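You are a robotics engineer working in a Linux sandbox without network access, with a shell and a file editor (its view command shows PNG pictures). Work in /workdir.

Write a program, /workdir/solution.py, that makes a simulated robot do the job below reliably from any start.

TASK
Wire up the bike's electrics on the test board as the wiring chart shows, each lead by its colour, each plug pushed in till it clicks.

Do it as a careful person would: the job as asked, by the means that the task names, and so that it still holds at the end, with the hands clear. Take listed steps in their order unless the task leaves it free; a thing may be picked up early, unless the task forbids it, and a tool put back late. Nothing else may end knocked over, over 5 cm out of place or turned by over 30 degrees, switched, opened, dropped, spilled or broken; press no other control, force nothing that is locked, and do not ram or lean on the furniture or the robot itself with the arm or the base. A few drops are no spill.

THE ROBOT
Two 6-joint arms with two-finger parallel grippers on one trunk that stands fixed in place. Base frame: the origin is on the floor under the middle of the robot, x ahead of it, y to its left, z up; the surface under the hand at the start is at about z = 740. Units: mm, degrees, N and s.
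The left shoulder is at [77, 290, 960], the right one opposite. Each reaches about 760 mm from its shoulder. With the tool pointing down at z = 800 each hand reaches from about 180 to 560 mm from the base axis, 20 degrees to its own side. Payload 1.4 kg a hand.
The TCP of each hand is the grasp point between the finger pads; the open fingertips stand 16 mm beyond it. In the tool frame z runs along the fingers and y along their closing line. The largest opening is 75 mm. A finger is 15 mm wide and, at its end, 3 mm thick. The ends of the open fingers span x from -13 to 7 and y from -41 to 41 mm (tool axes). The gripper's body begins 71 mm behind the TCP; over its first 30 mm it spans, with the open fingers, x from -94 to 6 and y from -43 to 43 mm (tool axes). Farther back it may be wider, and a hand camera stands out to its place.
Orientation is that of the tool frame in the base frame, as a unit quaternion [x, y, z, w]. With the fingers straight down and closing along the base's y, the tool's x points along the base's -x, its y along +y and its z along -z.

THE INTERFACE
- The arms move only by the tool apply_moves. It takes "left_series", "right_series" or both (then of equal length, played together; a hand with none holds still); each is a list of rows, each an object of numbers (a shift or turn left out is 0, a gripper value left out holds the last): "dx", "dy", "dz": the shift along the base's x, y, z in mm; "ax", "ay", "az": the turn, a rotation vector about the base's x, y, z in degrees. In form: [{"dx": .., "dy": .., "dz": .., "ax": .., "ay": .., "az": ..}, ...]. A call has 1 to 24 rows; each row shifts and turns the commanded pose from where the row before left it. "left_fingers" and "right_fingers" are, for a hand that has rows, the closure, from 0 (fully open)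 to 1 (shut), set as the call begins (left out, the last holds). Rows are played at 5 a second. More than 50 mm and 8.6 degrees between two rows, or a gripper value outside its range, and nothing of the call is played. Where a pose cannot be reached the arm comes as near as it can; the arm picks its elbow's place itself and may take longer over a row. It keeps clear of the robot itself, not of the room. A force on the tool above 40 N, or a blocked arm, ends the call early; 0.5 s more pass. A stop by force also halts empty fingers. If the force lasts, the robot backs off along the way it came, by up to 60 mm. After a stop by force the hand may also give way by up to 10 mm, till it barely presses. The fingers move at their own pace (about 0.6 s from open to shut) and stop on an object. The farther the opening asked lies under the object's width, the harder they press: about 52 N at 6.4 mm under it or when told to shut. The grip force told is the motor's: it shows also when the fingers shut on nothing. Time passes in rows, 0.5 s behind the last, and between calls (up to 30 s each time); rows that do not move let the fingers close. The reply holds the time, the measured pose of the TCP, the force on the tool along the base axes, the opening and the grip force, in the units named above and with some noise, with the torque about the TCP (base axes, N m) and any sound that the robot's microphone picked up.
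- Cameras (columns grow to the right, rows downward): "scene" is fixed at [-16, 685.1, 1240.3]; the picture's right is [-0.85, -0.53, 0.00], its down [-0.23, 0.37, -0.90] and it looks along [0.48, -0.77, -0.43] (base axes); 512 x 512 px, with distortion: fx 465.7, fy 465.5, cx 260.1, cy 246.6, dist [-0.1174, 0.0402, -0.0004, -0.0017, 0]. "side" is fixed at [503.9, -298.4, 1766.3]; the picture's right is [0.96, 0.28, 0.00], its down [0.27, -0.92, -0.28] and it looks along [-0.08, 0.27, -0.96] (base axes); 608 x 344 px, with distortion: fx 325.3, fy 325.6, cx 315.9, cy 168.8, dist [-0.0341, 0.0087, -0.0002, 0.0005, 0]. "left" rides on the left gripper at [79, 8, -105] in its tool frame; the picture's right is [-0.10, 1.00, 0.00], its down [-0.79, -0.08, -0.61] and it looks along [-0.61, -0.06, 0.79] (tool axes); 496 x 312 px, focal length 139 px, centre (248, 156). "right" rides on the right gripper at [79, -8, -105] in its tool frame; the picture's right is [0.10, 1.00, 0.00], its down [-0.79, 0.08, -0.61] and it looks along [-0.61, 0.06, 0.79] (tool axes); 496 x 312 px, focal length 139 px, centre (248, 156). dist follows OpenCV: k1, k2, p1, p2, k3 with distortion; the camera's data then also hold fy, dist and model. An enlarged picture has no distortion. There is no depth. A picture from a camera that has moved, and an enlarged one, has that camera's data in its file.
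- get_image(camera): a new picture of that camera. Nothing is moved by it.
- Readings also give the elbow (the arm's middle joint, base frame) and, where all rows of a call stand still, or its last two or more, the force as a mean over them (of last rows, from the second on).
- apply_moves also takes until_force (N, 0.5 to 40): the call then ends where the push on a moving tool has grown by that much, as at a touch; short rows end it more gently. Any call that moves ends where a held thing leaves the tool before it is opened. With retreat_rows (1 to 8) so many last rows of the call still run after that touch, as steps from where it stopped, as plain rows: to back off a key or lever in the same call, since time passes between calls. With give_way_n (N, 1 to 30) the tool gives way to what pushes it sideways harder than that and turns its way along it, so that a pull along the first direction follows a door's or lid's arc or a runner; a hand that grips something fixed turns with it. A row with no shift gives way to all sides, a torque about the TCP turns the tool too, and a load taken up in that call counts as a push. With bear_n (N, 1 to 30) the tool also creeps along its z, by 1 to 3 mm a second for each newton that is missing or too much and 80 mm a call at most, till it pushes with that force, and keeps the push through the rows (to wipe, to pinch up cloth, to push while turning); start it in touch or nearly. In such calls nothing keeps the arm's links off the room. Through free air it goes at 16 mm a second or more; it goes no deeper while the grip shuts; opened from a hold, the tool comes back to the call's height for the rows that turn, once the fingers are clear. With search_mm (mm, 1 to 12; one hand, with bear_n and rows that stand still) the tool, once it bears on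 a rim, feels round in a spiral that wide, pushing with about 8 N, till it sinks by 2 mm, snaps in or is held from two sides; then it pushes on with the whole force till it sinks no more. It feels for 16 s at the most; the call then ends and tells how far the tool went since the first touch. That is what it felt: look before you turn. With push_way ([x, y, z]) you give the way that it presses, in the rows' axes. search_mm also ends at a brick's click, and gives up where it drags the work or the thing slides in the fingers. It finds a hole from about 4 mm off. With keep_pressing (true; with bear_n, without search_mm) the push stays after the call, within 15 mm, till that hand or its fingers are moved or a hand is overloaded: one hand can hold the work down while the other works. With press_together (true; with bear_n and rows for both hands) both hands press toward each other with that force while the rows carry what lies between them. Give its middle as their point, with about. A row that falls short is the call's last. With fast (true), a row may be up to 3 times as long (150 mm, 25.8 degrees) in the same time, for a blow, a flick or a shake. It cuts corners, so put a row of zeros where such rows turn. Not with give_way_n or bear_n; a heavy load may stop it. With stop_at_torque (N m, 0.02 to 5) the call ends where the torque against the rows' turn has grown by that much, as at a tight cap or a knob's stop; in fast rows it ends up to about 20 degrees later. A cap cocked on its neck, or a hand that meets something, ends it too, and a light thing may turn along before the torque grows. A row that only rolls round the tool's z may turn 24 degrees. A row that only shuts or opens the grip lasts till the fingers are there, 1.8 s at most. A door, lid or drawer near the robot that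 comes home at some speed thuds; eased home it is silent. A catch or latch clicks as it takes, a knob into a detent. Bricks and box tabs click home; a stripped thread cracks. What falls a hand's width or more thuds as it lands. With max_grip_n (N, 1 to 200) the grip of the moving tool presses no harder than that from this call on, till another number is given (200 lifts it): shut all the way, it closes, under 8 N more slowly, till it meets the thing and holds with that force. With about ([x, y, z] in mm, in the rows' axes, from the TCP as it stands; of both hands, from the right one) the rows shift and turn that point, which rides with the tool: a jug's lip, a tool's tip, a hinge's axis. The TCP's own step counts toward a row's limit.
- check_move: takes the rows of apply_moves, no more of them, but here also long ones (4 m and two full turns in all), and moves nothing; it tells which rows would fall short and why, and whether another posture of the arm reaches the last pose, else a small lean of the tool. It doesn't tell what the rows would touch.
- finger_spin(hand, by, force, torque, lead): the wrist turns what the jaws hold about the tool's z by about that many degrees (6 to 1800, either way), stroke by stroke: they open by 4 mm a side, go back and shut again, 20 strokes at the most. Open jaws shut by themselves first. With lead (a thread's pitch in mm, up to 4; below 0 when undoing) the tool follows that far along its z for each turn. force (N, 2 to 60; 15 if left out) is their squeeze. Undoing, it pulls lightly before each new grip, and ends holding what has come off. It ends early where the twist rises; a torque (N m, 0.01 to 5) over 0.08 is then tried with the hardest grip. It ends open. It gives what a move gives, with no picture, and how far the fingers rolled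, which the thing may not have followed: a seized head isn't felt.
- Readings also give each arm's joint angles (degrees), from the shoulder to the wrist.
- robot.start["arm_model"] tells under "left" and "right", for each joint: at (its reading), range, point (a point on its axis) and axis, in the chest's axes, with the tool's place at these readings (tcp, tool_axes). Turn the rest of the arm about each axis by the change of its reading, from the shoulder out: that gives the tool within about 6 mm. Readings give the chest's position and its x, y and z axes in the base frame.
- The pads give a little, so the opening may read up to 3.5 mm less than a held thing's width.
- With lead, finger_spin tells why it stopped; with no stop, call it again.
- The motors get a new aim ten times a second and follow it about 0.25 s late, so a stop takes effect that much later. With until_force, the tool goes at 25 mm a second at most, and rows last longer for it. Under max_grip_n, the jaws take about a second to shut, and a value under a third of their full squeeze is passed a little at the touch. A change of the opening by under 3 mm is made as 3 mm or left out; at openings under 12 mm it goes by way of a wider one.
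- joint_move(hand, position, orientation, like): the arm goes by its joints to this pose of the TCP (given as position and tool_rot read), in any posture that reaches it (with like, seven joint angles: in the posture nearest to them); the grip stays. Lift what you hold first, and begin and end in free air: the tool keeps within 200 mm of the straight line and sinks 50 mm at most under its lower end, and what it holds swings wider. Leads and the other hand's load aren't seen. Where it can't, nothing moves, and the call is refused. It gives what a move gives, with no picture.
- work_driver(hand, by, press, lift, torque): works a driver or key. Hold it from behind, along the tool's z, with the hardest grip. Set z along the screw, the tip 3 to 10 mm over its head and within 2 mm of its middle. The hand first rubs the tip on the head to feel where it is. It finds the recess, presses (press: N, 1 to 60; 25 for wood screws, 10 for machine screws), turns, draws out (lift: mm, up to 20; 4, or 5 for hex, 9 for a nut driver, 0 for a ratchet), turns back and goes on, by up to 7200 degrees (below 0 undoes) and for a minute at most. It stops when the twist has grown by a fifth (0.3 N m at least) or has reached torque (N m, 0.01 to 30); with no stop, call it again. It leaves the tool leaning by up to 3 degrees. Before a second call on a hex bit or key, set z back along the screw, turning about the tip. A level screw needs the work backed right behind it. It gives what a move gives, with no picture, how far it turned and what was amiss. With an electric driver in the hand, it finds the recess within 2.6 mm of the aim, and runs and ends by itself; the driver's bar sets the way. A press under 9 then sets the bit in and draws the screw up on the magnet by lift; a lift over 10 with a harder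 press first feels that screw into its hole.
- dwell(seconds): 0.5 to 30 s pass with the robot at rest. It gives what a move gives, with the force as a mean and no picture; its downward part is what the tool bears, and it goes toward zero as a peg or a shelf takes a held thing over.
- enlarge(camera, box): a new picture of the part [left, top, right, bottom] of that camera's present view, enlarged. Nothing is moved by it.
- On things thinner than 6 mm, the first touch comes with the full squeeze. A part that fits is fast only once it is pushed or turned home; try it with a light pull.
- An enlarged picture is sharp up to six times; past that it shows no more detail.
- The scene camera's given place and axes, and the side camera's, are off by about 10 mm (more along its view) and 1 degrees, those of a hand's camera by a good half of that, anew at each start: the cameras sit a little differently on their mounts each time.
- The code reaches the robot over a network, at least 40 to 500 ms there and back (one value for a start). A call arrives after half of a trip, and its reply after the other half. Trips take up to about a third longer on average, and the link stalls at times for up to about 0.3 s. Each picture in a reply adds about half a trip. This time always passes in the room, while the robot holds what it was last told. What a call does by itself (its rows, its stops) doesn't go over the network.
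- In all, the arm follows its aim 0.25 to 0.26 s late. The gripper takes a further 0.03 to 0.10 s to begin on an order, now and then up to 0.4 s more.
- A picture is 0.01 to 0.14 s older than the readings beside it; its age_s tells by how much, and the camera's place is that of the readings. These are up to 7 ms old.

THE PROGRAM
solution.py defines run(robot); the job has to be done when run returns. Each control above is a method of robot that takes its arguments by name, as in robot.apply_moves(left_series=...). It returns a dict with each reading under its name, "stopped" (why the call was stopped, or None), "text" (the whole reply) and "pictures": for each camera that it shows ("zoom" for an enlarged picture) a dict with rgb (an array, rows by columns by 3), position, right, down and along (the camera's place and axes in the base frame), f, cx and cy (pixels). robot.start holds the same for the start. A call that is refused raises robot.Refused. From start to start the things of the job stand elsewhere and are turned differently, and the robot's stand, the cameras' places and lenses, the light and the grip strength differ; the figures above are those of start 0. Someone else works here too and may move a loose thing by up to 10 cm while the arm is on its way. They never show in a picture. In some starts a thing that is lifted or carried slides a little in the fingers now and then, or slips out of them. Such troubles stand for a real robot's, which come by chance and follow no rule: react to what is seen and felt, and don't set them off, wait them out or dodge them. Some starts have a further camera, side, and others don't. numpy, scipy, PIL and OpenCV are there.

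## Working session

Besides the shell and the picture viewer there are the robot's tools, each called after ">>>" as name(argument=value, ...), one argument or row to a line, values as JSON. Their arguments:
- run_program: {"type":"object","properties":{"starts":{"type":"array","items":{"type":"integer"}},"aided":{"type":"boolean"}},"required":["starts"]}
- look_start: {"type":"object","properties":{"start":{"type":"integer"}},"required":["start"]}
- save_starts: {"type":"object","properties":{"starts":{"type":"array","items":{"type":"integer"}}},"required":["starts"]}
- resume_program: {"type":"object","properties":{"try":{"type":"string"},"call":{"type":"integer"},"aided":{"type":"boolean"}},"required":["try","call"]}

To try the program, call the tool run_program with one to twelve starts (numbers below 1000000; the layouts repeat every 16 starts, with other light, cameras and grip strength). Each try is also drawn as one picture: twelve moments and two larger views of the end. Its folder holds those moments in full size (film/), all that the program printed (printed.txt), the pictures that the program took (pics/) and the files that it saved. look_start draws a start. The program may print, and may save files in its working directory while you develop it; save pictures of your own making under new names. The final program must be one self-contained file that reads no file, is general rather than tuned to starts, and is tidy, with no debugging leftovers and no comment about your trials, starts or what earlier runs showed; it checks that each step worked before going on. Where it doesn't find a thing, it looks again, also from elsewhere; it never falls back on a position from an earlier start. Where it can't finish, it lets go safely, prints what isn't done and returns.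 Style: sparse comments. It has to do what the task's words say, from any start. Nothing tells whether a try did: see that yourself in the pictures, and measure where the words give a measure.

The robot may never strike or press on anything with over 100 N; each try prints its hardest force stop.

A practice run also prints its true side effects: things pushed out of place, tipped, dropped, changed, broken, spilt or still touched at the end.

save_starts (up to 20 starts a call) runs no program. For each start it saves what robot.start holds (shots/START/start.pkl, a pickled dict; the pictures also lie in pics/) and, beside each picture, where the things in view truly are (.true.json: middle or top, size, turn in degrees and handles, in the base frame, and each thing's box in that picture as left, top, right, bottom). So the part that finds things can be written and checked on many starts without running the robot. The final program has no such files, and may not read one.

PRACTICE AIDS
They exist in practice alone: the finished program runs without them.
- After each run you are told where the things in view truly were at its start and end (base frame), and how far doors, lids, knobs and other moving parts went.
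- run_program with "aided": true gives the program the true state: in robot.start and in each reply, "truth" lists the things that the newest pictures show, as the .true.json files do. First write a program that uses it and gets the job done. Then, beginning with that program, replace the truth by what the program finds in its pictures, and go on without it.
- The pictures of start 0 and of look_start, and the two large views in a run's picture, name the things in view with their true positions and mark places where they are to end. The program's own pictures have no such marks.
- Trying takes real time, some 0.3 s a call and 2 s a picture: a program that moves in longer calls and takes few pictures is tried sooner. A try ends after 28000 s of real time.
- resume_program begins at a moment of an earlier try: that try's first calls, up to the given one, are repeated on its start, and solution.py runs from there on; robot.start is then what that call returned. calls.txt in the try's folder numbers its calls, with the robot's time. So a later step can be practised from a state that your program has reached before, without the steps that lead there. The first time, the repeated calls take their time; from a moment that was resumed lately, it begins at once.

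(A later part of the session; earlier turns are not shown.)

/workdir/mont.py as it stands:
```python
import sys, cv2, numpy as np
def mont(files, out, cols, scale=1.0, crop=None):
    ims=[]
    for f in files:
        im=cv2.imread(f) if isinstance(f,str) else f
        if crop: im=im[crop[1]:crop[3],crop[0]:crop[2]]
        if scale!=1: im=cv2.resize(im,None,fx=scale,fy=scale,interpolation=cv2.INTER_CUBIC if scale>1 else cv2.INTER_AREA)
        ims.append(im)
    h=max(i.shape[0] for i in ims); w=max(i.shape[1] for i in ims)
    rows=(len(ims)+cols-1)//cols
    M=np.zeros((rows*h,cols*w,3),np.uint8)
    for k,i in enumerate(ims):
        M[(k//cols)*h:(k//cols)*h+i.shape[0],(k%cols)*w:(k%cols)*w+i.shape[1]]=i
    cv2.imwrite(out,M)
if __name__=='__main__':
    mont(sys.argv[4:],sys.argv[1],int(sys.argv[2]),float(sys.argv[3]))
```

>>> run_program(
  starts=[16,17,18,19,20,21,22,23,24,25],
  aided=true,
)

```text
start 16: the program ran to its end; ended at 1486 s after 850 calls; force stops 0; side effects: loom white lead b is still touched; picture: runs/032_start16/film.png
truly, at the start (base frame, mm): white lead middle [337.0, 112.0, 742.0]; white plug middle [452.0, 122.0, 746.0], turned -103.0 degrees; white plug middle [441.0, 75.0, 746.0], turned -103.0 degrees; purple lead middle [289.0, -199.0, 742.0]; purple plug middle [393.0, -244.0, 746.0], turned -128.0 degrees; purple plug middle [363.0, -283.0, 746.0], turned -120.0 degrees; orange lead middle [279.0, 268.0, 743.0]; orange plug middle [389.0, 295.0, 746.0], turned -87.0 degrees; orange plug middle [384.0, 278.0, 746.0], turned -71.0 degrees; red lead middle [257.0, -178.0, 744.0]; red plug middle [359.0, -145.0, 746.0], turned -92.0 degrees; red plug middle [374.0, -199.0, 747.0], turned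 -90.0 degrees; yellow lead middle [266.0, 199.0, 742.0]; yellow plug middle [378.0, 189.0, 746.0], turned -104.0 degrees; yellow plug middle [364.0, 143.0, 746.0], turned -109.0 degrees; blue lead middle [333.0, -325.0, 742.0]
truly, at the end (base frame, mm): white lead middle [382.0, 200.0, 765.0]; white plug middle [479.0, 327.0, 778.0], turned -87.0 degrees; white plug middle [456.0, 84.0, 779.0], turned -90.0 degrees; purple lead middle [390.0, 223.0, 763.0]; purple plug middle [479.0, 170.0, 778.0], turned 106.0 degrees; purple plug middle [479.0, 238.0, 778.0], turned 34.0 degrees; orange lead middle [391.0, 402.0, 752.0]; orange plug middle [390.0, 335.0, 749.0], turned 99.0 degrees; orange plug middle [325.0, 370.0, 746.0], turned 92.0 degrees; red lead middle [375.0, -53.0, 758.0]; red plug middle [479.0, 23.0, 778.0], turned -88.0 degrees; red plug middle [479.0, -128.0, 778.0], turned -89.0 degrees; yellow lead middle [375.0, -159.0, 760.0]; yellow plug middle [479.0, -85.0, 777.0], turned -90.0 degrees; yellow plug middle [479.0, -234.0, 778.0], turned -89.0 degrees; blue lead middle [382.0, -268.0, 768.0]
capped

start 17: the program ran to its end; ended at 1448 s after 850 calls; force stops 2, the hardest at 41 N; side effects: none; picture: runs/032_start17/film.png
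truly, at the start (base frame, mm): white lead middle [330.0, 78.0, 742.0]; white plug middle [443.0, 66.0, 746.0], turned -108.0 degrees; white plug middle [428.0, 20.0, 746.0], turned -108.0 degrees; purple lead middle [253.0, -332.0, 741.0]; purple plug middle [360.0, -289.0, 746.0], turned -78.0 degrees; purple plug middle [362.0, -333.0, 747.0], turned -75.0 degrees; orange lead middle [347.0, 297.0, 742.0]; orange plug middle [460.0, 296.0, 746.0], turned -103.0 degrees; orange plug middle [449.0, 249.0, 746.0], turned -103.0 degrees; red lead middle [285.0, -168.0, 743.0]; red plug middle [381.0, -159.0, 747.0], turned -111.0 degrees; red plug middle [406.0, -205.0, 746.0], turned -95.0 degrees; yellow lead middle [336.0, 180.0, 742.0]; yellow plug middle [447.0, 201.0, 746.0], turned -91.0 degrees; yellow plug middle [446.0, 153.0, 746.0], turned -91.0 degrees; blue lead middle [337.0, -384.0, 743.0]
truly, at the end (base frame, mm): white lead middle [439.0, 154.0, 759.0]; white plug middle [529.0, 278.0, 778.0], turned -89.0 degrees; white plug middle [529.0, 34.0, 778.0], turned -90.0 degrees; purple lead middle [422.0, 158.0, 772.0]; purple plug middle [529.0, 120.0, 778.0], turned 39.0 degrees; purple plug middle [529.0, 188.0, 778.0], turned 67.0 degrees; orange lead middle [425.0, 5.0, 759.0]; orange plug middle [529.0, 77.0, 778.0], turned -90.0 degrees; orange plug middle [529.0, -70.0, 778.0], turned -90.0 degrees; red lead middle [427.0, -106.0, 763.0]; red plug middle [529.0, -178.0, 779.0], turned 90.0 degrees; red plug middle [529.0, -27.0, 778.0], turned 90.0 degrees; yellow lead middle [435.0, -214.0, 769.0]; yellow plug middle [529.0, -283.0, 779.0], turned 3.0 degrees; yellow plug middle [529.0, -135.0, 778.0], turned -90.0 degrees; blue lead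 middle [397.0, -361.0, 758.0]
Not done: blue

start 18: the program ran to its end; ended at 1380 s after 826 calls; force stops 1, the hardest at 40 N; side effects: none; picture: runs/032_start18/film.png
truly, at the start (base frame, mm): white lead middle [311.0, 81.0, 742.0]; white plug middle [419.0, 112.0, 746.0], turned -86.0 degrees; white plug middle [423.0, 65.0, 746.0], turned -86.0 degrees; purple lead middle [275.0, -198.0, 742.0]; purple plug middle [387.0, -187.0, 746.0], turned -97.0 degrees; purple plug middle [382.0, -235.0, 746.0], turned -97.0 degrees; orange lead middle [321.0, 379.0, 742.0]; orange plug middle [430.0, 407.0, 746.0], turned -88.0 degrees; orange plug middle [432.0, 359.0, 746.0], turned -88.0 degrees; red lead middle [335.0, -38.0, 743.0]; red plug middle [448.0, -53.0, 746.0], turned -104.0 degrees; red plug middle [431.0, -97.0, 746.0], turned -110.0 degrees; yellow lead middle [336.0, 229.0, 742.0]; yellow plug middle [438.0, 279.0, 746.0], turned -76.0 degrees; yellow plug middle [449.0, 232.0, 746.0], turned -76.0 degrees; blue lead middle [304.0, -281.0, 742.0]
truly, at the end (base frame, mm): white lead middle [389.0, 256.0, 760.0]; white plug middle [479.0, 378.0, 778.0], turned -89.0 degrees; white plug middle [479.0, 134.0, 779.0], turned -90.0 degrees; purple lead middle [380.0, 268.0, 770.0]; purple plug middle [479.0, 220.0, 778.0], turned -90.0 degrees; purple plug middle [479.0, 288.0, 779.0], turned -174.0 degrees; orange lead middle [271.0, 47.0, 744.0]; orange plug middle [388.0, 106.0, 748.0], turned 86.0 degrees; orange plug middle [265.0, 116.0, 746.0], turned 96.0 degrees; red lead middle [376.0, 0.0, 765.0]; red plug middle [477.0, -79.0, 778.0], turned 92.0 degrees; red plug middle [479.0, 73.0, 778.0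], turned 117.0 degrees; yellow lead middle [376.0, -117.0, 762.0]; yellow plug middle [479.0, -35.0, 778.0], turned -89.0 degrees; yellow plug middle [479.0, -183.0, 778.0], turned -90.0 degrees; blue lead middle [382.0, -221.0, 766.0]
Not done: orange

start 19: the program ran to its end; ended at 1502 s after 850 calls; force stops 0; side effects: none; picture: runs/032_start19/film.png
truly, at the start (base frame, mm): white lead middle [333.0, 119.0, 742.0]; white plug middle [447.0, 117.0, 746.0], turned -104.0 degrees; white plug middle [435.0, 70.0, 746.0], turned -104.0 degrees; purple lead middle [290.0, -325.0, 743.0]; purple plug middle [368.0, -244.0, 746.0], turned -57.0 degrees; purple plug middle [395.0, -284.0, 747.0], turned -57.0 degrees; orange lead middle [372.0, 311.0, 742.0]; orange plug middle [483.0, 342.0, 746.0], turned -86.0 degrees; orange plug middle [481.0, 294.0, 746.0], turned -84.0 degrees; red lead middle [327.0, -129.0, 742.0]; red plug middle [440.0, -131.0, 746.0], turned -103.0 degrees; red plug middle [430.0, -177.0, 746.0], turned -103.0 degrees; yellow lead middle [320.0, 233.0, 742.0]; yellow plug middle [425.0, 220.0, 746.0], turned -110.0 degrees; yellow plug middle [423.0, 178.0, 746.0], turned -115.0 degrees; blue lead middle [370.0, -375.0, 742.0]
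truly, at the end (base frame, mm): white lead middle [438.0, 204.0, 765.0]; white plug middle [529.0, 328.0, 778.0], turned -89.0 degrees; white plug middle [529.0, 84.0, 778.0], turned -90.0 degrees; purple lead middle [421.0, 202.0, 759.0]; purple plug middle [529.0, 238.0, 779.0], turned -90.0 degrees; purple plug middle [529.0, 170.0, 778.0], turned -90.0 degrees; orange lead middle [425.0, 54.0, 759.0]; orange plug middle [529.0, 127.0, 779.0], turned -90.0 degrees; orange plug middle [529.0, -20.0, 777.0], turned -90.0 degrees; red lead middle [433.0, -59.0, 764.0]; red plug middle [529.0, -128.0, 779.0], turned 7.0 degrees; red plug middle [529.0, 23.0, 778.0], turned -90.0 degrees; yellow lead middle [432.0, -163.0, 769.0]; yellow plug middle [529.0, -233.0, 779.0], turned -6.0 degrees; yellow plug middle [529.0, -85.0, 778.0], turned -89.0 degrees; blue lead middle [424.0, -264.0, 760.0]
capped

start 20: the program ran to its end; ended at 961 s after 519 calls; force stops 1, the hardest at 40 N; side effects: none; picture: runs/032_start20/film.png
truly, at the start (base frame, mm): white lead middle [296.0, -27.0, 742.0]; white plug middle [402.0, 15.0, 746.0], turned -81.0 degrees; white plug middle [409.0, -32.0, 746.0], turned -81.0 degrees; purple lead middle [257.0, -362.0, 742.0]; purple plug middle [368.0, -340.0, 746.0], turned -91.0 degrees; purple plug middle [367.0, -388.0, 746.0], turned -91.0 degrees; orange lead middle [265.0, 209.0, 742.0]; orange plug middle [377.0, 221.0, 746.0], turned -96.0 degrees; orange plug middle [372.0, 173.0, 746.0], turned -96.0 degrees; red lead middle [316.0, -214.0, 742.0]; red plug middle [429.0, -217.0, 746.0], turned -103.0 degrees; red plug middle [418.0, -263.0, 746.0], turned -103.0 degrees; yellow lead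 middle [280.0, 129.0, 742.0]; yellow plug middle [393.0, 128.0, 746.0], turned -103.0 degrees; yellow plug middle [382.0, 81.0, 746.0], turned -103.0 degrees; blue lead middle [312.0, -480.0, 742.0]
truly, at the end (base frame, mm): white lead middle [393.0, 103.0, 770.0]; white plug middle [479.0, -15.0, 778.0], turned 54.0 degrees; white plug middle [479.0, 228.0, 778.0], turned -90.0 degrees; purple lead middle [371.0, 106.0, 758.0]; purple plug middle [479.0, 138.0, 778.0], turned -90.0 degrees; purple plug middle [479.0, 70.0, 778.0], turned -90.0 degrees; orange lead middle [377.0, -53.0, 759.0]; orange plug middle [479.0, 27.0, 778.0], turned -90.0 degrees; orange plug middle [479.0, -120.0, 778.0], turned -90.0 degrees; red lead middle [378.0, -162.0, 760.0]; red plug middle [479.0, -77.0, 778.0], turned -6.0 degrees; red plug middle [479.0, -228.0, 778.0], turned -90.0 degrees; yellow lead middle [375.0, -259.0, 760.0]; yellow plug middle [479.0, -185.0, 779.0], turned -89.0 degrees; yellow plug middle [479.0, -333.0, 779.0], turned -90.0 degrees; blue lead middle [381.0, -368.0, 769.0]
All leads are plugged in.

start 21: the program ran to its end; ended at 1227 s after 751 calls; force stops 0; side effects: none; picture: runs/032_start21/film.png
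truly, at the start (base frame, mm): white lead middle [336.0, 169.0, 742.0]; white plug middle [449.0, 155.0, 746.0], turned -110.0 degrees; white plug middle [432.0, 110.0, 746.0], turned -110.0 degrees; purple lead middle [395.0, -161.0, 742.0]; purple plug middle [498.0, -206.0, 746.0], turned -125.0 degrees; purple plug middle [470.0, -245.0, 746.0], turned -125.0 degrees; orange lead middle [384.0, 396.0, 742.0]; orange plug middle [497.0, 385.0, 746.0], turned -108.0 degrees; orange plug middle [482.0, 339.0, 746.0], turned -108.0 degrees; red lead middle [252.0, -28.0, 741.0]; red plug middle [364.0, -45.0, 746.0], turned -110.0 degrees; red plug middle [348.0, -90.0, 746.0], turned -110.0 degrees; yellow lead middle [336.0, 240.0, 742.0]; yellow plug middle [448.0, 258.0, 746.0], turned -92.0 degrees; yellow plug middle [445.0, 210.0, 746.0], turned -93.0 degrees; blue lead middle [349.0, -337.0, 742.0]
truly, at the end (base frame, mm): white lead middle [439.0, 255.0, 761.0]; white plug middle [529.0, 378.0, 779.0], turned -89.0 degrees; white plug middle [529.0, 134.0, 778.0], turned -90.0 degrees; purple lead middle [386.0, 294.0, 753.0]; purple plug middle [529.0, 220.0, 778.0], turned -90.0 degrees; purple plug middle [243.0, 341.0, 746.0], turned 42.0 degrees; orange lead middle [425.0, 105.0, 759.0]; orange plug middle [529.0, 177.0, 778.0], turned -90.0 degrees; orange plug middle [529.0, 30.0, 777.0], turned -90.0 degrees; red lead middle [425.0, -3.0, 758.0]; red plug middle [529.0, 73.0, 778.0], turned -90.0 degrees; red plug middle [529.0, -78.0, 778.0], turned -89.0 degrees; yellow lead middle [425.0, -109.0, 761.0]; yellow plug middle [529.0, -35.0, 778.0], turned -90.0 degrees; yellow plug middle [529.0, -183.0, 779.0], turned -90.0 degrees; blue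 lead middle [430.0, -222.0, 766.0]
Not done: purple

start 22: the program ran to its end; ended at 984 s after 560 calls; force stops 0; side effects: none; picture: runs/032_start22/film.png
truly, at the start (base frame, mm): white lead middle [384.0, -28.0, 742.0]; white plug middle [472.0, 44.0, 746.0], turned -63.0 degrees; white plug middle [494.0, 1.0, 746.0], turned -63.0 degrees; purple lead middle [308.0, -252.0, 742.0]; purple plug middle [414.0, -214.0, 746.0], turned -83.0 degrees; purple plug middle [420.0, -262.0, 746.0], turned -83.0 degrees; orange lead middle [349.0, 329.0, 742.0]; orange plug middle [459.0, 305.0, 746.0], turned -115.0 degrees; orange plug middle [439.0, 261.0, 746.0], turned -115.0 degrees; red lead middle [368.0, -178.0, 742.0]; red plug middle [478.0, -150.0, 746.0], turned -88.0 degrees; red plug middle [479.0, -198.0, 746.0], turned -88.0 degrees; yellow lead middle [355.0, 128.0, 742.0]; yellow plug middle [467.0, 139.0, 746.0], turned -96.0 degrees; yellow plug middle [462.0, 92.0, 746.0], turned -96.0 degrees; blue lead middle [385.0, -382.0, 742.0]
truly, at the end (base frame, mm): white lead middle [439.0, 157.0, 757.0]; white plug middle [529.0, 278.0, 778.0], turned -90.0 degrees; white plug middle [528.0, 34.0, 777.0], turned -91.0 degrees; purple lead middle [423.0, 159.0, 763.0]; purple plug middle [529.0, 120.0, 778.0], turned 90.0 degrees; purple plug middle [529.0, 188.0, 778.0], turned 90.0 degrees; orange lead middle [494.0, 19.0, 763.0]; orange plug middle [529.0, -70.0, 779.0], turned -91.0 degrees; orange plug middle [529.0, 77.0, 777.0], turned -90.0 degrees; red lead middle [431.0, -108.0, 768.0]; red plug middle [529.0, -178.0, 779.0], turned 5.0 degrees; red plug middle [529.0, -27.0, 778.0], turned -90.0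 degrees; yellow lead middle [430.0, -204.0, 769.0]; yellow plug middle [529.0, -283.0, 778.0], turned -90.0 degrees; yellow plug middle [529.0, -135.0, 779.0], turned 177.0 degrees; blue lead middle [424.0, -314.0, 759.0]
All leads are plugged in.

start 23: the program ran to its end; ended at 1405 s after 783 calls; force stops 1, the hardest at 40 N; side effects: none; picture: runs/032_start23/film.png
truly, at the start (base frame, mm): white lead middle [362.0, 41.0, 743.0]; white plug middle [477.0, 48.0, 746.0], turned -93.0 degrees; white plug middle [465.0, 8.0, 746.0], turned -95.0 degrees; purple lead middle [258.0, -325.0, 742.0]; purple plug middle [352.0, -263.0, 746.0], turned -69.0 degrees; purple plug middle [369.0, -308.0, 746.0], turned -69.0 degrees; orange lead middle [334.0, 334.0, 742.0]; orange plug middle [443.0, 303.0, 746.0], turned -118.0 degrees; orange plug middle [420.0, 260.0, 746.0], turned -118.0 degrees; red lead middle [301.0, -124.0, 742.0]; red plug middle [411.0, -152.0, 746.0], turned -117.0 degrees; red plug middle [389.0, -195.0, 746.0], turned -117.0 degrees; yellow lead middle [362.0, 169.0, 742.0]; yellow plug middle [473.0, 187.0, 746.0], turned -93.0 degrees; yellow plug middle [470.0, 139.0, 746.0], turned -93.0 degrees; blue lead middle [280.0, -461.0, 742.0]
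truly, at the end (base frame, mm): white lead middle [470.0, 131.0, 759.0]; white plug middle [424.0, -28.0, 746.0], turned -174.0 degrees; white plug middle [380.0, 206.0, 748.0], turned 108.0 degrees; purple lead middle [423.0, 148.0, 760.0]; purple plug middle [529.0, 188.0, 778.0], turned -90.0 degrees; purple plug middle [529.0, 120.0, 779.0], turned -91.0 degrees; orange lead middle [439.0, 17.0, 776.0]; orange plug middle [529.0, -70.0, 778.0], turned -90.0 degrees; orange plug middle [529.0, 77.0, 778.0], turned 128.0 degrees; red lead middle [419.0, -76.0, 778.0]; red plug middle [390.0, -82.0, 746.0], turned -130.0 degrees; red plug middle [529.0, -27.0, 778.0], turned -91.0 degrees; yellow lead middle [507.0, -233.0, 787.0]; yellow plug middle [529.0, -283.0, 778.0], turned -90.0 degrees; yellow plug middle [529.0, -135.0, 777.0], turned -89.0 degrees; blue lead middle [424.0, -315.0, 760.0]
Not done: red, white

start 24: the program ran to its end; ended at 1258 s after 745 calls; force stops 3, the hardest at 52 N; side effects: none; picture: runs/032_start24/film.png
truly, at the start (base frame, mm): white lead middle [309.0, 160.0, 742.0]; white plug middle [422.0, 151.0, 746.0], turned -107.0 degrees; white plug middle [409.0, 105.0, 746.0], turned -107.0 degrees; purple lead middle [296.0, -180.0, 744.0]; purple plug middle [403.0, -220.0, 746.0], turned -124.0 degrees; purple plug middle [374.0, -259.0, 746.0], turned -121.0 degrees; orange lead middle [283.0, 389.0, 742.0]; orange plug middle [395.0, 400.0, 746.0], turned -96.0 degrees; orange plug middle [390.0, 352.0, 746.0], turned -96.0 degrees; red lead middle [270.0, -152.0, 743.0]; red plug middle [361.0, -90.0, 746.0], turned -71.0 degrees; red plug middle [386.0, -137.0, 746.0], turned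 -75.0 degrees; yellow lead middle [299.0, 241.0, 742.0]; yellow plug middle [404.0, 283.0, 746.0], turned -81.0 degrees; yellow plug middle [412.0, 235.0, 746.0], turned -81.0 degrees; blue lead middle [305.0, -333.0, 742.0]
truly, at the end (base frame, mm): white lead middle [390.0, 247.0, 758.0]; white plug middle [479.0, 378.0, 777.0], turned -90.0 degrees; white plug middle [479.0, 134.0, 778.0], turned -90.0 degrees; purple lead middle [385.0, 232.0, 771.0]; purple plug middle [479.0, 288.0, 779.0], turned 10.0 degrees; purple plug middle [479.0, 220.0, 778.0], turned 90.0 degrees; orange lead middle [375.0, 104.0, 759.0]; orange plug middle [479.0, 177.0, 778.0], turned -90.0 degrees; orange plug middle [479.0, 30.0, 779.0], turned -90.0 degrees; red lead middle [381.0, -10.0, 766.0]; red plug middle [479.0, -78.0, 778.0], turned 77.0 degrees; red plug middle [479.0, 73.0, 778.0], turned -89.0 degrees; yellow lead middle [383.0, -138.0, 766.0]; yellow plug middle [479.0, -35.0, 778.0], turned -88.0 degrees; yellow plug middle [475.0, -183.0, 777.0], turned 89.0 degrees; blue lead middle [372.0, -265.0, 781.0]
Not done: blue

start 25: the program ran to its end; ended at 1009 s after 580 calls; force stops 0; side effects: none; picture: runs/032_start25/film.png
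truly, at the start (base frame, mm): white lead middle [342.0, 54.0, 742.0]; white plug middle [450.0, 80.0, 746.0], turned -88.0 degrees; white plug middle [454.0, 40.0, 746.0], turned -91.0 degrees; purple lead middle [377.0, -309.0, 742.0]; purple plug middle [489.0, -304.0, 746.0], turned -100.0 degrees; purple plug middle [481.0, -352.0, 746.0], turned -100.0 degrees; orange lead middle [363.0, 309.0, 742.0]; orange plug middle [476.0, 317.0, 746.0], turned -98.0 degrees; orange plug middle [469.0, 270.0, 746.0], turned -98.0 degrees; red lead middle [388.0, -187.0, 742.0]; red plug middle [500.0, -174.0, 746.0], turned -96.0 degrees; red plug middle [495.0, -222.0, 746.0], turned -96.0 degrees; yellow lead middle [345.0, 123.0, 742.0]; yellow plug middle [450.0, 174.0, 746.0], turned -73.0 degrees; yellow plug middle [454.0, 129.0, 746.0], turned -76.0 degrees; blue lead middle [333.0, -421.0, 742.0]
truly, at the end (base frame, mm): white lead middle [443.0, 161.0, 769.0]; white plug middle [529.0, 34.0, 777.0], turned -91.0 degrees; white plug middle [529.0, 278.0, 779.0], turned -174.0 degrees; purple lead middle [420.0, 156.0, 760.0]; purple plug middle [529.0, 188.0, 779.0], turned -90.0 degrees; purple plug middle [528.0, 120.0, 779.0], turned -90.0 degrees; orange lead middle [430.0, 7.0, 769.0]; orange plug middle [529.0, -70.0, 778.0], turned -91.0 degrees; orange plug middle [529.0, 76.0, 778.0], turned 103.0 degrees; red lead middle [430.0, -106.0, 768.0]; red plug middle [529.0, -178.0, 779.0], turned 4.0 degrees; red plug middle [529.0, -27.0, 779.0], turned -91.0 degrees; yellow lead middle [430.0, -212.0, 769.0]; yellow plug middle [529.0, -283.0, 777.0], turned -172.0 degrees; yellow plug middle [529.0, -135.0, 779.0], turned -90.0 degrees; blue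 lead middle [430.0, -322.0, 764.0]
All leads are plugged in.
```

```bash
cd /workdir && python3 brief.py 032 | cut -c1-2600
```

```text
16 n=850 t=1486 cpu=45 | 40p21 rR8 ok1(8) | 67p25 rR5 ok1(8) | 93p29 bR9 ok1(7) | 120p33 bR12 ok1(7) | 147p38 gR11 ok1(7) | 176p42 gR13 x3(4) x1(2) x1(2) x1(2) x1(2) x3(3) [255 green plug did not go in] put | 262p47 gR13 ok2(6) | 290p52 TUGo220 [291 left hand out of reach, approached as far as t] | 295p54 TUGo226 [296 left hand out of reach, approached as far as t] | 300p56 TUGo220 [301 left hand out of reach, approached as far as t] | 305p58 oL3 [311 orange plug lies otherwise than expected] | 315p63 TUGo88 | 332p66 oL3 ok1(8) | 358p70 oL6 ok1(10) | 384p75 wL0 POP ok1(8) EMPTY1 EMPTY2 EMPTY3 EMPTY4 EMPTY6 EMPTY7 EMPTY10 | 432p85 TUGw106 | 446p87 wL4 ok1(5) | 472p91 TUGo106 | 486p93 TUGo100 | 500p95 TUGo106 | 516p98 TUGo100 | 531p100 TUGo106 | 545p102 TUGo106 | 562p105 TUGo106 | 579p108 oL6 [580 left hand out of reach, approached as far as t] | 586p111 yL7 POP ok1(10) EMPTY0 EMPTY1 EMPTY2 EMPTY3 EMPTY4 EMPTY6 EMPTY10 | 624p119 yR10 ok1(8) | 652p124 pL1 [654 purple plug lies otherwise than expected] | 659p127 pRNone [661 something lies on or beside purple plug] | 663p129 TUGp172 | 682p132 pL1 ok1(6) | 711p136 pL2 ok1(9) | 737p140 wL0 x3(7) STOP x3(7) [778 white plug did not go in] put | 786p144 wL0 ok1(5) | 813p148 wL4 [815 something lies on or beside white plug] | 817p150 TUGw118 | 835p152 wL4

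17 n=850 t=1448 cpu=41 | 42p22 gR13 ok1(5) | 70p26 gR11 [72 something lies on or beside green plug] | 74p28 TUGg106 | 88p30 gR11 [97 green plug did not go in] put | 104p33 gR11 [113 green plug did not go in] put | 120p36 gR11 [128 green plug did not go in] put | 135p39 gR11 ok1(6) | 162p43 rL5 [166 something lies on or beside red plug] | 169p46 TUGr106 | 183p48 rR8 ok1(5) | 211p52 rR5 ok1(5) | 239p57 yR7 ok1(7) | 267p61 yR10 x3(7) x3(6) [303 yellow plug did not go in] put STOP | 311p65 yR10 [320 yellow plug did not go in] put | 327p68 yR10 ok1(10) | 354p73 pRNone put | 373p76 pL1 ok1(9) | 402p80 pL2 ok1(8) | 431p85 bR12 x3(6) x3(6) [480 blue plug did not go in] put | 487p91 bR12 x3(5) x3(6) [527 blue plug did not go in] put | 534p95 bR12 x3(7) x3(7) [574 blue plug did not go in] put STOP | 582p99 bR12 ok1(6) | 609p103 bR9 x3(7) x3(9) [645 blue plug did not go in] put [652 blue lead cannot be got at] | 657p109 oL3 ok1(9) | 687p113 oL6 ok1(12) | 714p118 wL4 ok1(8) | 741p122 wL0 STOP x3(6) STOP x3(6) [777 white plug did not go in] put | 785p126 wL0 ok1(6) [809 blue lead cannot be got at] [811 blue lead cannot be got at] [813 blue lead cannot be got at] [815 blue lead cannot be got at] [817 blue lead cannot be got at] [819 blue lead cannot be got at] [821 blue lead cannot be got at] [823 blue lead cannot be got at] [825 blue lead cannot be got at] [827 blue lead cannot be got at] [829 blue lead cannot be got at] [831 blue lead cannot be got at] [833 blue lead cannot be got at] [835 blue lead cannot be got at] [837 blue lead cannot be got at] [839 blue lead cannot be got at] [841 blue lead cannot be got at] [843 blue lead cannot be got at] [845 blue lead cannot be got at] [847 blue lead cannot be got at] [849 blue lead cannot be got at]

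18 n=826 t=1380 cpu=48 | 41p22 wL0 ok1(6) | 68p26 wL4 ok2(7) | 101p31 rR5 ok1(8) | 129p35 rR8 [131 something lies on or beside red plug] | 133p37 TUGr112 | 148p39 rR8 [160 fingers did not get down beside red pl] | 164p43 TUGr130 | 179p45 rR8 ok1(8) | 209p51 oL6 ok1(6) | 237p55 TUGo106 | 251p57 TUGo106 | 267p60 TUGo124 | 282p62 TUGo136 POP EMPTY1 EMPTY2 EMPTY3 EMPTY6 EMPTY7 EMPTY9 EMPTY10 EMPTY11 EMPTY12 EMPTY13 | 306p68 oL6 [312 fingers did not get down beside orange] | 316p71 TUGo106 [317 left hand out of reach, approached as far as t] | 319p72 oL3 [329 fingers did not get down beside orange] | 333p76 TUGo106 [334 left hand out of reach, approached as far as t] | 336p77 oL3 [343 fingers did not get down beside orange] | 349p81 yL7 ok1(7) | 379p85 yR10 ok1(7) | 408p90 pL2 ok1(6) | 436p94 TUGp124 | 451p96 pL1 ok1(7) | 475p100 bR9 ok1(9) | 503p104 bR12 ok1(5) | 531p109 gR11 [533 something lies on or beside green plug] | 537p112 gR11 [539 something lies on or beside green plug] | 541p114 TUGg88 | 557p117 gR11 [559 something lies on or beside green plug] | 563p120 gR11 [565 no green plug there] | 567p122 TUGg106 POP EMPTY11 EMPTY13 EMPTY5 EMPTY6 EMPTY3 | 597p130 gR11 x3(8) STOP [628 stopped in row 2 (right hand): force on th] put | 636p134 rR5 ok1(9) | 663p138 oL6 [670 fingers did not get down beside orange] | 674p141 TUGo106 [675 left hand out of reach, approached as far as t] | 677p142 oL6 [683 fingers did not get down beside orange] | 687p145 TUGo106 [688 left hand out of reach, approached as far as t] | 690p146 oL6 [697 fingers did not get down beside orange] | 702p149 gR11 ok1(6) | 730p153 gR13 ok1(8) | 756p157 oL6 [768 fingers did not get down beside orange] | 772p161 TUGo106 [773 left hand out of reach, approached as far as t] | 775p162 oL6 [781 fingers did not get down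 beside orange] | 785p165 TUGo106 [786 left hand out of reach, approached as far as t] | 788p166 oL6 [793 fingers did not get down beside orange] | 797p169 TUGo106 [798 left hand out of reach, approached as far as t] | 800p170 oL6 [807 fingers did not get down beside orange] | 811p173 TUGo106 [812 left hand out of reach, approached as far as t] | 814p174 oL6 [820 fingers did not get down beside orange] | 824p177 TUGo106 [825 left hand out of reach, approached as far as t]

19 n=850 t=1502 cpu=37 | 40p21 rR5 ok1(5) | 67p25 rR8 ok1(5) | 95p30 yLNone put | 120p34 yR7 ok1(7) | 148p38 yR10 ok2(4) | 176p43 pRNone put | 196p46 pL2 ok1(7) | 225p50 pL1 ok1(9) | 250p54 bR9 ok1(5) | 278p58 bR12 ok1(3) | 308p64 gR11 [310 something lies on or beside green plug] | 314p67 TUGg106 | 331p70 TUGg94 | 348p73 gR11 x3(4) x3(7) [388 green plug did not go in] put | 395p77 gR11 ok1(4) | 424p81 TUGg106 | 439p83 gR13 [441 something lies on or beside green plug] | 443p85 TUGg130 | 458p87 gR13 x3(6) x3(6) [495 green plug did not go in] put | 502p91 gR13 [508 fingers did not get down beside green ] | 515p95 oL3 ok1(8) | 544p99 oL6 ok1(9) | 572p104 wL4 ok1(8) | 599p108 wL0 ok1(7) | 624p112 gR13 [635 fingers did not get down beside green ] | 639p116 TUGg94 POP EMPTY11 EMPTY13 | 666p122 gR11 STOP x3(5) x3(4) [705 green plug did not go in] put | 714p126 gR11 x1(4) x1(4) x3(6) x3(4) [773 green plug did not go in] put | 780p130 gR11 ok1(4) | 810p134 TUGg106 | 825p136 gR13 [834 green plug did not go in] put | 841p139 gR13 [848 fingers did not get down beside green ]

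20 n=519 t=961 cpu=24 | 42p22 yR10 ok2(4) | 70p26 yR7 ok1(3) | 100p32 pR2 ok1(8) | 127p36 pL1 ok1(6) | 152p40 bR9 ok1(5) | 180p44 bR12 ok1(6) | 207p49 gR11 ok2(5) | 240p54 gR13 ok1(6) | 265p58 rR8 ok1(7) | 293p62 rR5 x3(6) x3(6) [335 red plug did not go in] put | 346p67 rR5 ok1(8) | 373p72 oL3 STOP ok1(9) | 401p76 TUGo118 | 417p78 oR6 [419 something lies on or beside orange plug] | 421p80 TUGo106 | 434p82 oR6 ok1(7) | 459p86 wL0 ok1(6) | 486p90 wL4 ok1(10)

21 n=751 t=1227 cpu=38 | 40p21 bR9 ok1(6) | 67p25 bR12 ok1(7) | 94p30 gR11 ok1(7) | 122p34 gR13 STOP x3(6) x3(8) [157 green plug did not go in] put | 164p38 gR13 ok1(8) | 189p42 rR8 ok1(8) | 218p46 rL5 ok1(5) | 249p52 yL7 ok1(7) | 278p56 yR10 ok1(8) | 306p61 pRNone put | 334p66 pL2 ok1(7) | 368p71 TUGp100 | 382p73 TUGp106 | 396p75 TUGp100 | 409p77 TUGp100 | 423p79 TUGp100 | 437p81 TUGp100 | 450p83 TUGp100 | 465p85 TUGp100 | 478p87 TUGp100 | 493p89 TUGp100 | 508p91 TUGp100 | 523p93 TUGp106 | 538p95 TUGp106 | 553p97 TUGp106 | 568p99 TUGp106 [583 purple lead cannot be got at] [585 purple lead cannot be got at] [587 purple lead cannot be got at] [589 purple lead cannot be got at] [591 purple lead cannot be got at] | 595p107 oL3 ok1(7) | 624p111 oL6 ok1(9) | 655p116 wL4 ok1(9) | 682p120 wL0 ok2(6) | 709p124 TUGp106 [724 purple lead cannot be got at] [726 purple lead cannot be got at] [728 purple lead cannot be got at] [730 purple lead cannot be got at] [732 purple lead cannot be got at] [734 purple lead cannot be got at] [736 purple lead cannot be got at] [738 purple lead cannot be got at] [740 purple lead cannot be got at] [742 purple lead cannot be got at] [744 purple lead cannot be got at] [746 purple lead cannot be got at] [748 purple lead cannot be got at] [750 purple lead cannot be got at]

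22 n=560 t=984 cpu=31 | 42p22 gR11 ok1(8) | 70p26 gR13 ok1(5) | 94p30 rR5 ok1(6) | 122p34 rR8 ok2(7) | 151p39 oL6 ok2(3) | 181p43 oR3 [183 something lies on or beside orange plug] | 186p45 TUGo94 | 203p48 TUGo106 [217 orange lead cannot be got at] [219 orange lead cannot be got at] [221 orange lead cannot be got at] [223 orange lead cannot be got at] | 225p54 wL0 [227 something lies on or beside white plug] | 229p56 wL0 ok1(7) | 256p60 wL4 ok2(7) | 283p64 bR12 ok1(5) | 312p68 bR9 ok1(7) | 342p73 yR10 [344 something lies on or beside yellow plug] | 349p76 yLNone put | 371p80 yR10 ok1(7) | 398p84 yR7 ok2(8) | 432p91 TUGp106 | 447p94 pRNone put | 469p98 pL1 ok1(7) | 497p102 pL2 ok1(8) | 522p106 oR3 ok1(9)

23 n=783 t=1405 cpu=51 | 39p21 wL4 ok1(6) | 67p25 wL0 [69 something lies on or beside white plug] | 71p27 TUGw106 | 85p29 TUGw106 | 101p32 TUGw106 | 115p34 TUGw106 [129 white lead cannot be got at] [131 white lead cannot be got at] [133 white lead cannot be got at] [135 white lead cannot be got at] | 138p40 rR5 ok1(7) | 165p44 TUGr106 | 182p47 TUGr94 | 196p49 TUGr100 [211 red lead cannot be got at] [213 red lead cannot be got at] [215 red lead cannot be got at] [217 red lead cannot be got at] [219 red lead cannot be got at] | 224p57 yLNone [226 something lies on or beside yellow plug] | 231p60 yR7 [233 something lies on or beside yellow plug] | 236p62 TUGy106 | 252p65 yLNone [269 fingers did not get down beside yellow] | 275p72 yLNone POP put EMPTY0 EMPTY1 EMPTY2 EMPTY3 EMPTY4 EMPTY6 EMPTY7 EMPTY8 EMPTY9 EMPTY10 EMPTY11 EMPTY12 EMPTY13 | 304p79 yR7 [311 fingers did not close on yellow plug a] | 315p82 yR7 ok1(4) | 343p86 yR10 ok1(7) | 370p91 pRNone STOP put | 389p94 pL2 ok2(6) | 424p99 TUGp106 | 438p101 pL1 ok1(7) | 466p105 bR9 ok2(5) | 495p109 bR12 ok2(6) | 523p114 gR11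 [525 something lies on or beside green plug] | 528p116 gLNone put | 550p120 gR11 [552 something lies on or beside green plug] | 556p123 gR11 [558 something lies on or beside green plug] | 560p125 TUGg106 | 577p128 gR11 [588 fingers did not get down beside green ] | 594p133 gR11 ok2(7) | 624p137 gR13 ok1(5) | 655p142 oL6 ok1(8) | 684p146 oR3 [686 something lies on or beside orange plug] | 688p148 TUGo106 | 705p150 oL3 [707 orange plug lies otherwise than expected] | 709p152 TUGo106 | 725p154 oL3 [731 fingers did not get down beside orange] | 735p157 TUGo106 | 750p159 oL3 ok1(7) | 780p165 TUGr124 [782 no red cord there]

24 n=745 t=1258 cpu=44 | 40p21 rR5 STOP ok1(7) | 68p25 rR8 ok1(5) | 95p30 yL7 ok1(9) | 124p34 yR10 [126 something lies on or beside yellow plug] | 128p36 TUGy112 | 143p38 TUGy106 | 157p40 yR10 [173 fingers did not get down beside yellow] | 177p45 TUGy130 | 193p48 yR10 [209 fingers did not get down beside yellow] | 215p54 TUGy148 | 229p56 yR10 [242 yellow plug did not go in] put STOP | 249p60 yR10 ok1(6) | 275p65 pL2 [277 something lies on or beside purple plug] | 280p67 TUGp130 | 297p70 pRNone STOP [310 stopped in row 1 (right hand): force on th] put [313 right arm did not follow] | 317p75 pRNone put | 336p78 pL2 ok2(7) | 365p82 pL1 ok2(8) | 392p86 bR9 ok1(3) | 420p90 TUGb166 POP EMPTY11 EMPTY12 EMPTY13 EMPTY9 EMPTY4 EMPTY6 EMPTY0 EMPTY3 | 444p96 bR9 ok1(5) | 471p100 TUGb106 | 485p102 TUGb124 [499 blue lead cannot be got at] | 501p105 TUGb106 | 516p107 TUGb118 [531 blue lead cannot be got at] [533 blue lead cannot be got at] [535 blue lead cannot be got at] [537 blue lead cannot be got at] | 541p114 gR11 ok1(7) | 569p118 gR13 ok1(6) | 596p123 oL3 ok1(8) | 626p127 oL6 ok1(7) | 652p131 wL4 ok1(8) | 679p135 wL0 ok1(9) | 705p139 TUGb136 | 720p141 bR12 [722 something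 lies on or beside blue plug] [724 blue lead cannot be got at] [726 blue lead cannot be got at] [728 blue lead cannot be got at] [730 blue lead cannot be got at] [732 blue lead cannot be got at] [734 blue lead cannot be got at] [736 blue lead cannot be got at] [738 blue lead cannot be got at] [740 blue lead cannot be got at] [742 blue lead cannot be got at] [744 blue lead cannot be got at]

25 n=580 t=1009 cpu=25 | 40p21 bR9 ok2(6) | 68p25 bR12 ok2(5) | 95p30 gR11 ok1(7) | 133p36 gR13 x3(5) x3(6) [169 green plug did not go in] put | 176p40 gR13 ok1(6) | 200p44 rR5 ok1(7) | 240p50 rR8 ok1(7) | 270p55 yR7 ok1(7) | 305p60 yR10 ok1(6) | 335p65 pRNone put | 356p68 pL1 ok2(6) | 384p72 pL2 ok3(7) | 410p76 wL0 x3(4) x3(5) [451 white plug did not go in] put | 458p80 wL4 ok1(6) | 486p84 wL0 ok1(9) | 513p89 oL6 ok1(9) | 545p93 oR3 ok1(10)
```

```bash
cd /workdir && cat sel2.py show.py; python3 show.py 032_start21 61 76 | cut -c1-230
```

```text
"""python3 sel2.py cols scale RUN:i,j RUN:k ..."""
import sys,glob,cv2
from mont import mont
cols=int(sys.argv[1]); sc=float(sys.argv[2]); ims=[]
for spec in sys.argv[3:]:
    d,idx=spec.split(':')
    if '_' not in d: a,b=d.split('/'); d=f'{int(a):03d}_start{b}'
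    fs=[f for f in sorted(glob.glob(f'runs/{d}/pics/*.png'),key=lambda f:int(f.split('/')[-1].split('_')[0])) if '/000_' not in f]
    for k in map(int,idx.split(',')):
        im=cv2.imread(fs[k])
        if im.shape[1]==496: im=im[::-1,::-1].copy()
        cv2.putText(im,d.split('start')[1]+':'+str(k),(4,22),0,.7,(0,255,255),2); ims.append(im)
mont(ims,'v/a.png',cols,sc)
"""python3 show.py RUN [from] [to]: the notes of a try"""
import sys,pickle,numpy as np
np.set_printoptions(precision=1,suppress=True,linewidth=250)
L=pickle.load(open(f'runs/{sys.argv[1]}/log.pkl','rb')); N=[int(x) for x in sys.argv[2:] if x.isdigit()]; a,b=(N+[0,10**9][len(N):])
def P(p): return '(%.0f %.0f %.0f°)'%(p[0,3],p[1,3],np.degrees(np.arctan2(p[1,0],p[0,0])))
def F(v):
    if isinstance(v,np.ndarray) and v.shape==(4,4): return P(v)
    if isinstance(v,(float,np.floating)): return '%.1f'%v if abs(v)>=1 else '%.2f'%v
    if isinstance(v,(list,tuple)): return '['+' '.join(F(x) for x in v)+']'
    if isinstance(v,np.ndarray): return '['+' '.join('%.1f'%x for x in v.ravel())+']'
    return str(v)
n=0;k=0
for e in L[1:]:
    if e[0]!='note': n+=1; k+=len(e[2].get('pictures',{})); continue
    if not a<=k<=b: continue
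    if e[1]=='scan': print(n,f'p{k-1}','scan',' '.join(f'{c[0]}{P(p)}{s*100:.0f}'+(f'/{k[0]:.1f}' if k and k[0]>.5 else '') for c,p,s,*k in e[2]['found']) if '-s' in sys.argv else len(e[2]['found']))
    else: print(n,f'p{k-1}',e[1],' '.join(f'{x}={F(v)}' for x,v in e[2].items() if x not in('held','moved')))
304 p60 scan 2
306 p61 scan 5
306 p61 plan colour=purple hand=right socket=None spot=(370 83 0°) cost=64.2
306 p61 take colour=purple hand=right plug=(468 -243 -32°) socket=None
307 p61 resync gap=[-6.1 -2.4 -5.3 -0.1 0.9 -0.2]
309 p62 close colour=purple plug=(464 -243 -33°) share=0.76 crowding=0.00
314 p63 touch colour=purple toe=-0.57 pitch=0.79 rise=-0.08 share=0.91 off=[4.0 1.9 0.1] plug=(466 -243 -36°)
319 p64 touch colour=purple toe=-0.96 pitch=12.6 rise=2.3 share=0.63 off=[-3.2 -2.7 0.9] plug=(464 -242 -35°)
320 p64 shut opening=12.1
322 p64 hoisted opening=12.1 hook=[471.2 -212.6 1211.8] hand=right
323 p64 hanging opening=11.8 hook=[409.9 79.0 1215.3] hand=right
324 p64 landed opening=11.8 spot=(370 83 0°) hand=right
324 p64 put colour=purple spot=(442 12 0°)
331 p65 scan 6
334 p66 scan 6
334 p66 plan colour=purple hand=left socket=2 spot=(428 287 0°) cost=4.9
334 p66 take colour=purple hand=left plug=(359 46 7°) socket=2
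336 p67 close colour=purple plug=(360 47 9°) share=0.95 crowding=0.00
341 p68 touch colour=purple toe=2.3 pitch=-0.06 rise=-0.61 share=1.0 off=[-4.6 0.8 -2.3] plug=(356 47 8°)
346 p69 touch colour=purple toe=2.4 pitch=-0.18 rise=-0.33 share=1.0 off=[0.3 0.5 -2.4] plug=(357 47 9°)
347 p69 shut opening=11.8
349 p69 hoisted opening=11.8 hook=[455.8 15.8 1218.7] hand=left
350 p69 hanging opening=11.8 hook=[472.1 284.8 1219.7] hand=left
351 p69 landed opening=11.8 spot=(428 287 0°) hand=left
355 p70 sight socket=2 holes=[1 2 3 4] shift=[0.5 -0.8 -0.2]
364 p70 try socket=2 aim=[0 0] trace=[[-8.0 -0.2 0.1] [-3.2 -0.7 1.4] [-1.7 -0.1 -0.8] [1.4 0.7 0.2] [7.4 1.0 1.1] [11.3 -0.2 1.9]] clicked=True stopped=None
368 p71 scan 5
368 p71 tug colour=purple hand=left cord=(383 202 -84°) length=100 tilt=20.0 spot=(429 283 0°)
370 p72 cord colour=purple cord=(383 202 -84°) best=0.91 shift=-4.5
374 p72 shut opening=1.6
376 p72 hoisted opening=1.6 hook=[383.6 201.7 893.5] hand=left
377 p72 hanging opening=1.6 hook=[470.3 282.4 895.2] hand=left
378 p72 landed opening=1.6 spot=(429 283 0°) hand=left
382 p73 scan 5
382 p73 tug colour=purple hand=left cord=(362 284 53°) length=106 tilt=20.0 spot=(429 287 0°)
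384 p74 cord colour=purple cord=(362 284 53°) best=0.92 shift=2.5
388 p74 shut opening=1.6
390 p74 hoisted opening=1.2 hook=[362.0 284.7 899.8] hand=left
391 p74 hanging opening=1.2 hook=[468.6 286.0 899.1] hand=left
392 p74 landed opening=1.2 spot=(429 287 0°) hand=left
396 p75 scan 5
396 p75 tug colour=purple hand=left cord=(344 289 -6°) length=100 tilt=20.0 spot=(429 287 0°)
```

```bash
cd /workdir && python3 sel2.py 3 1 32/21:65,66,71,73,75,77,79,91,101
```

```text
(no output)
```

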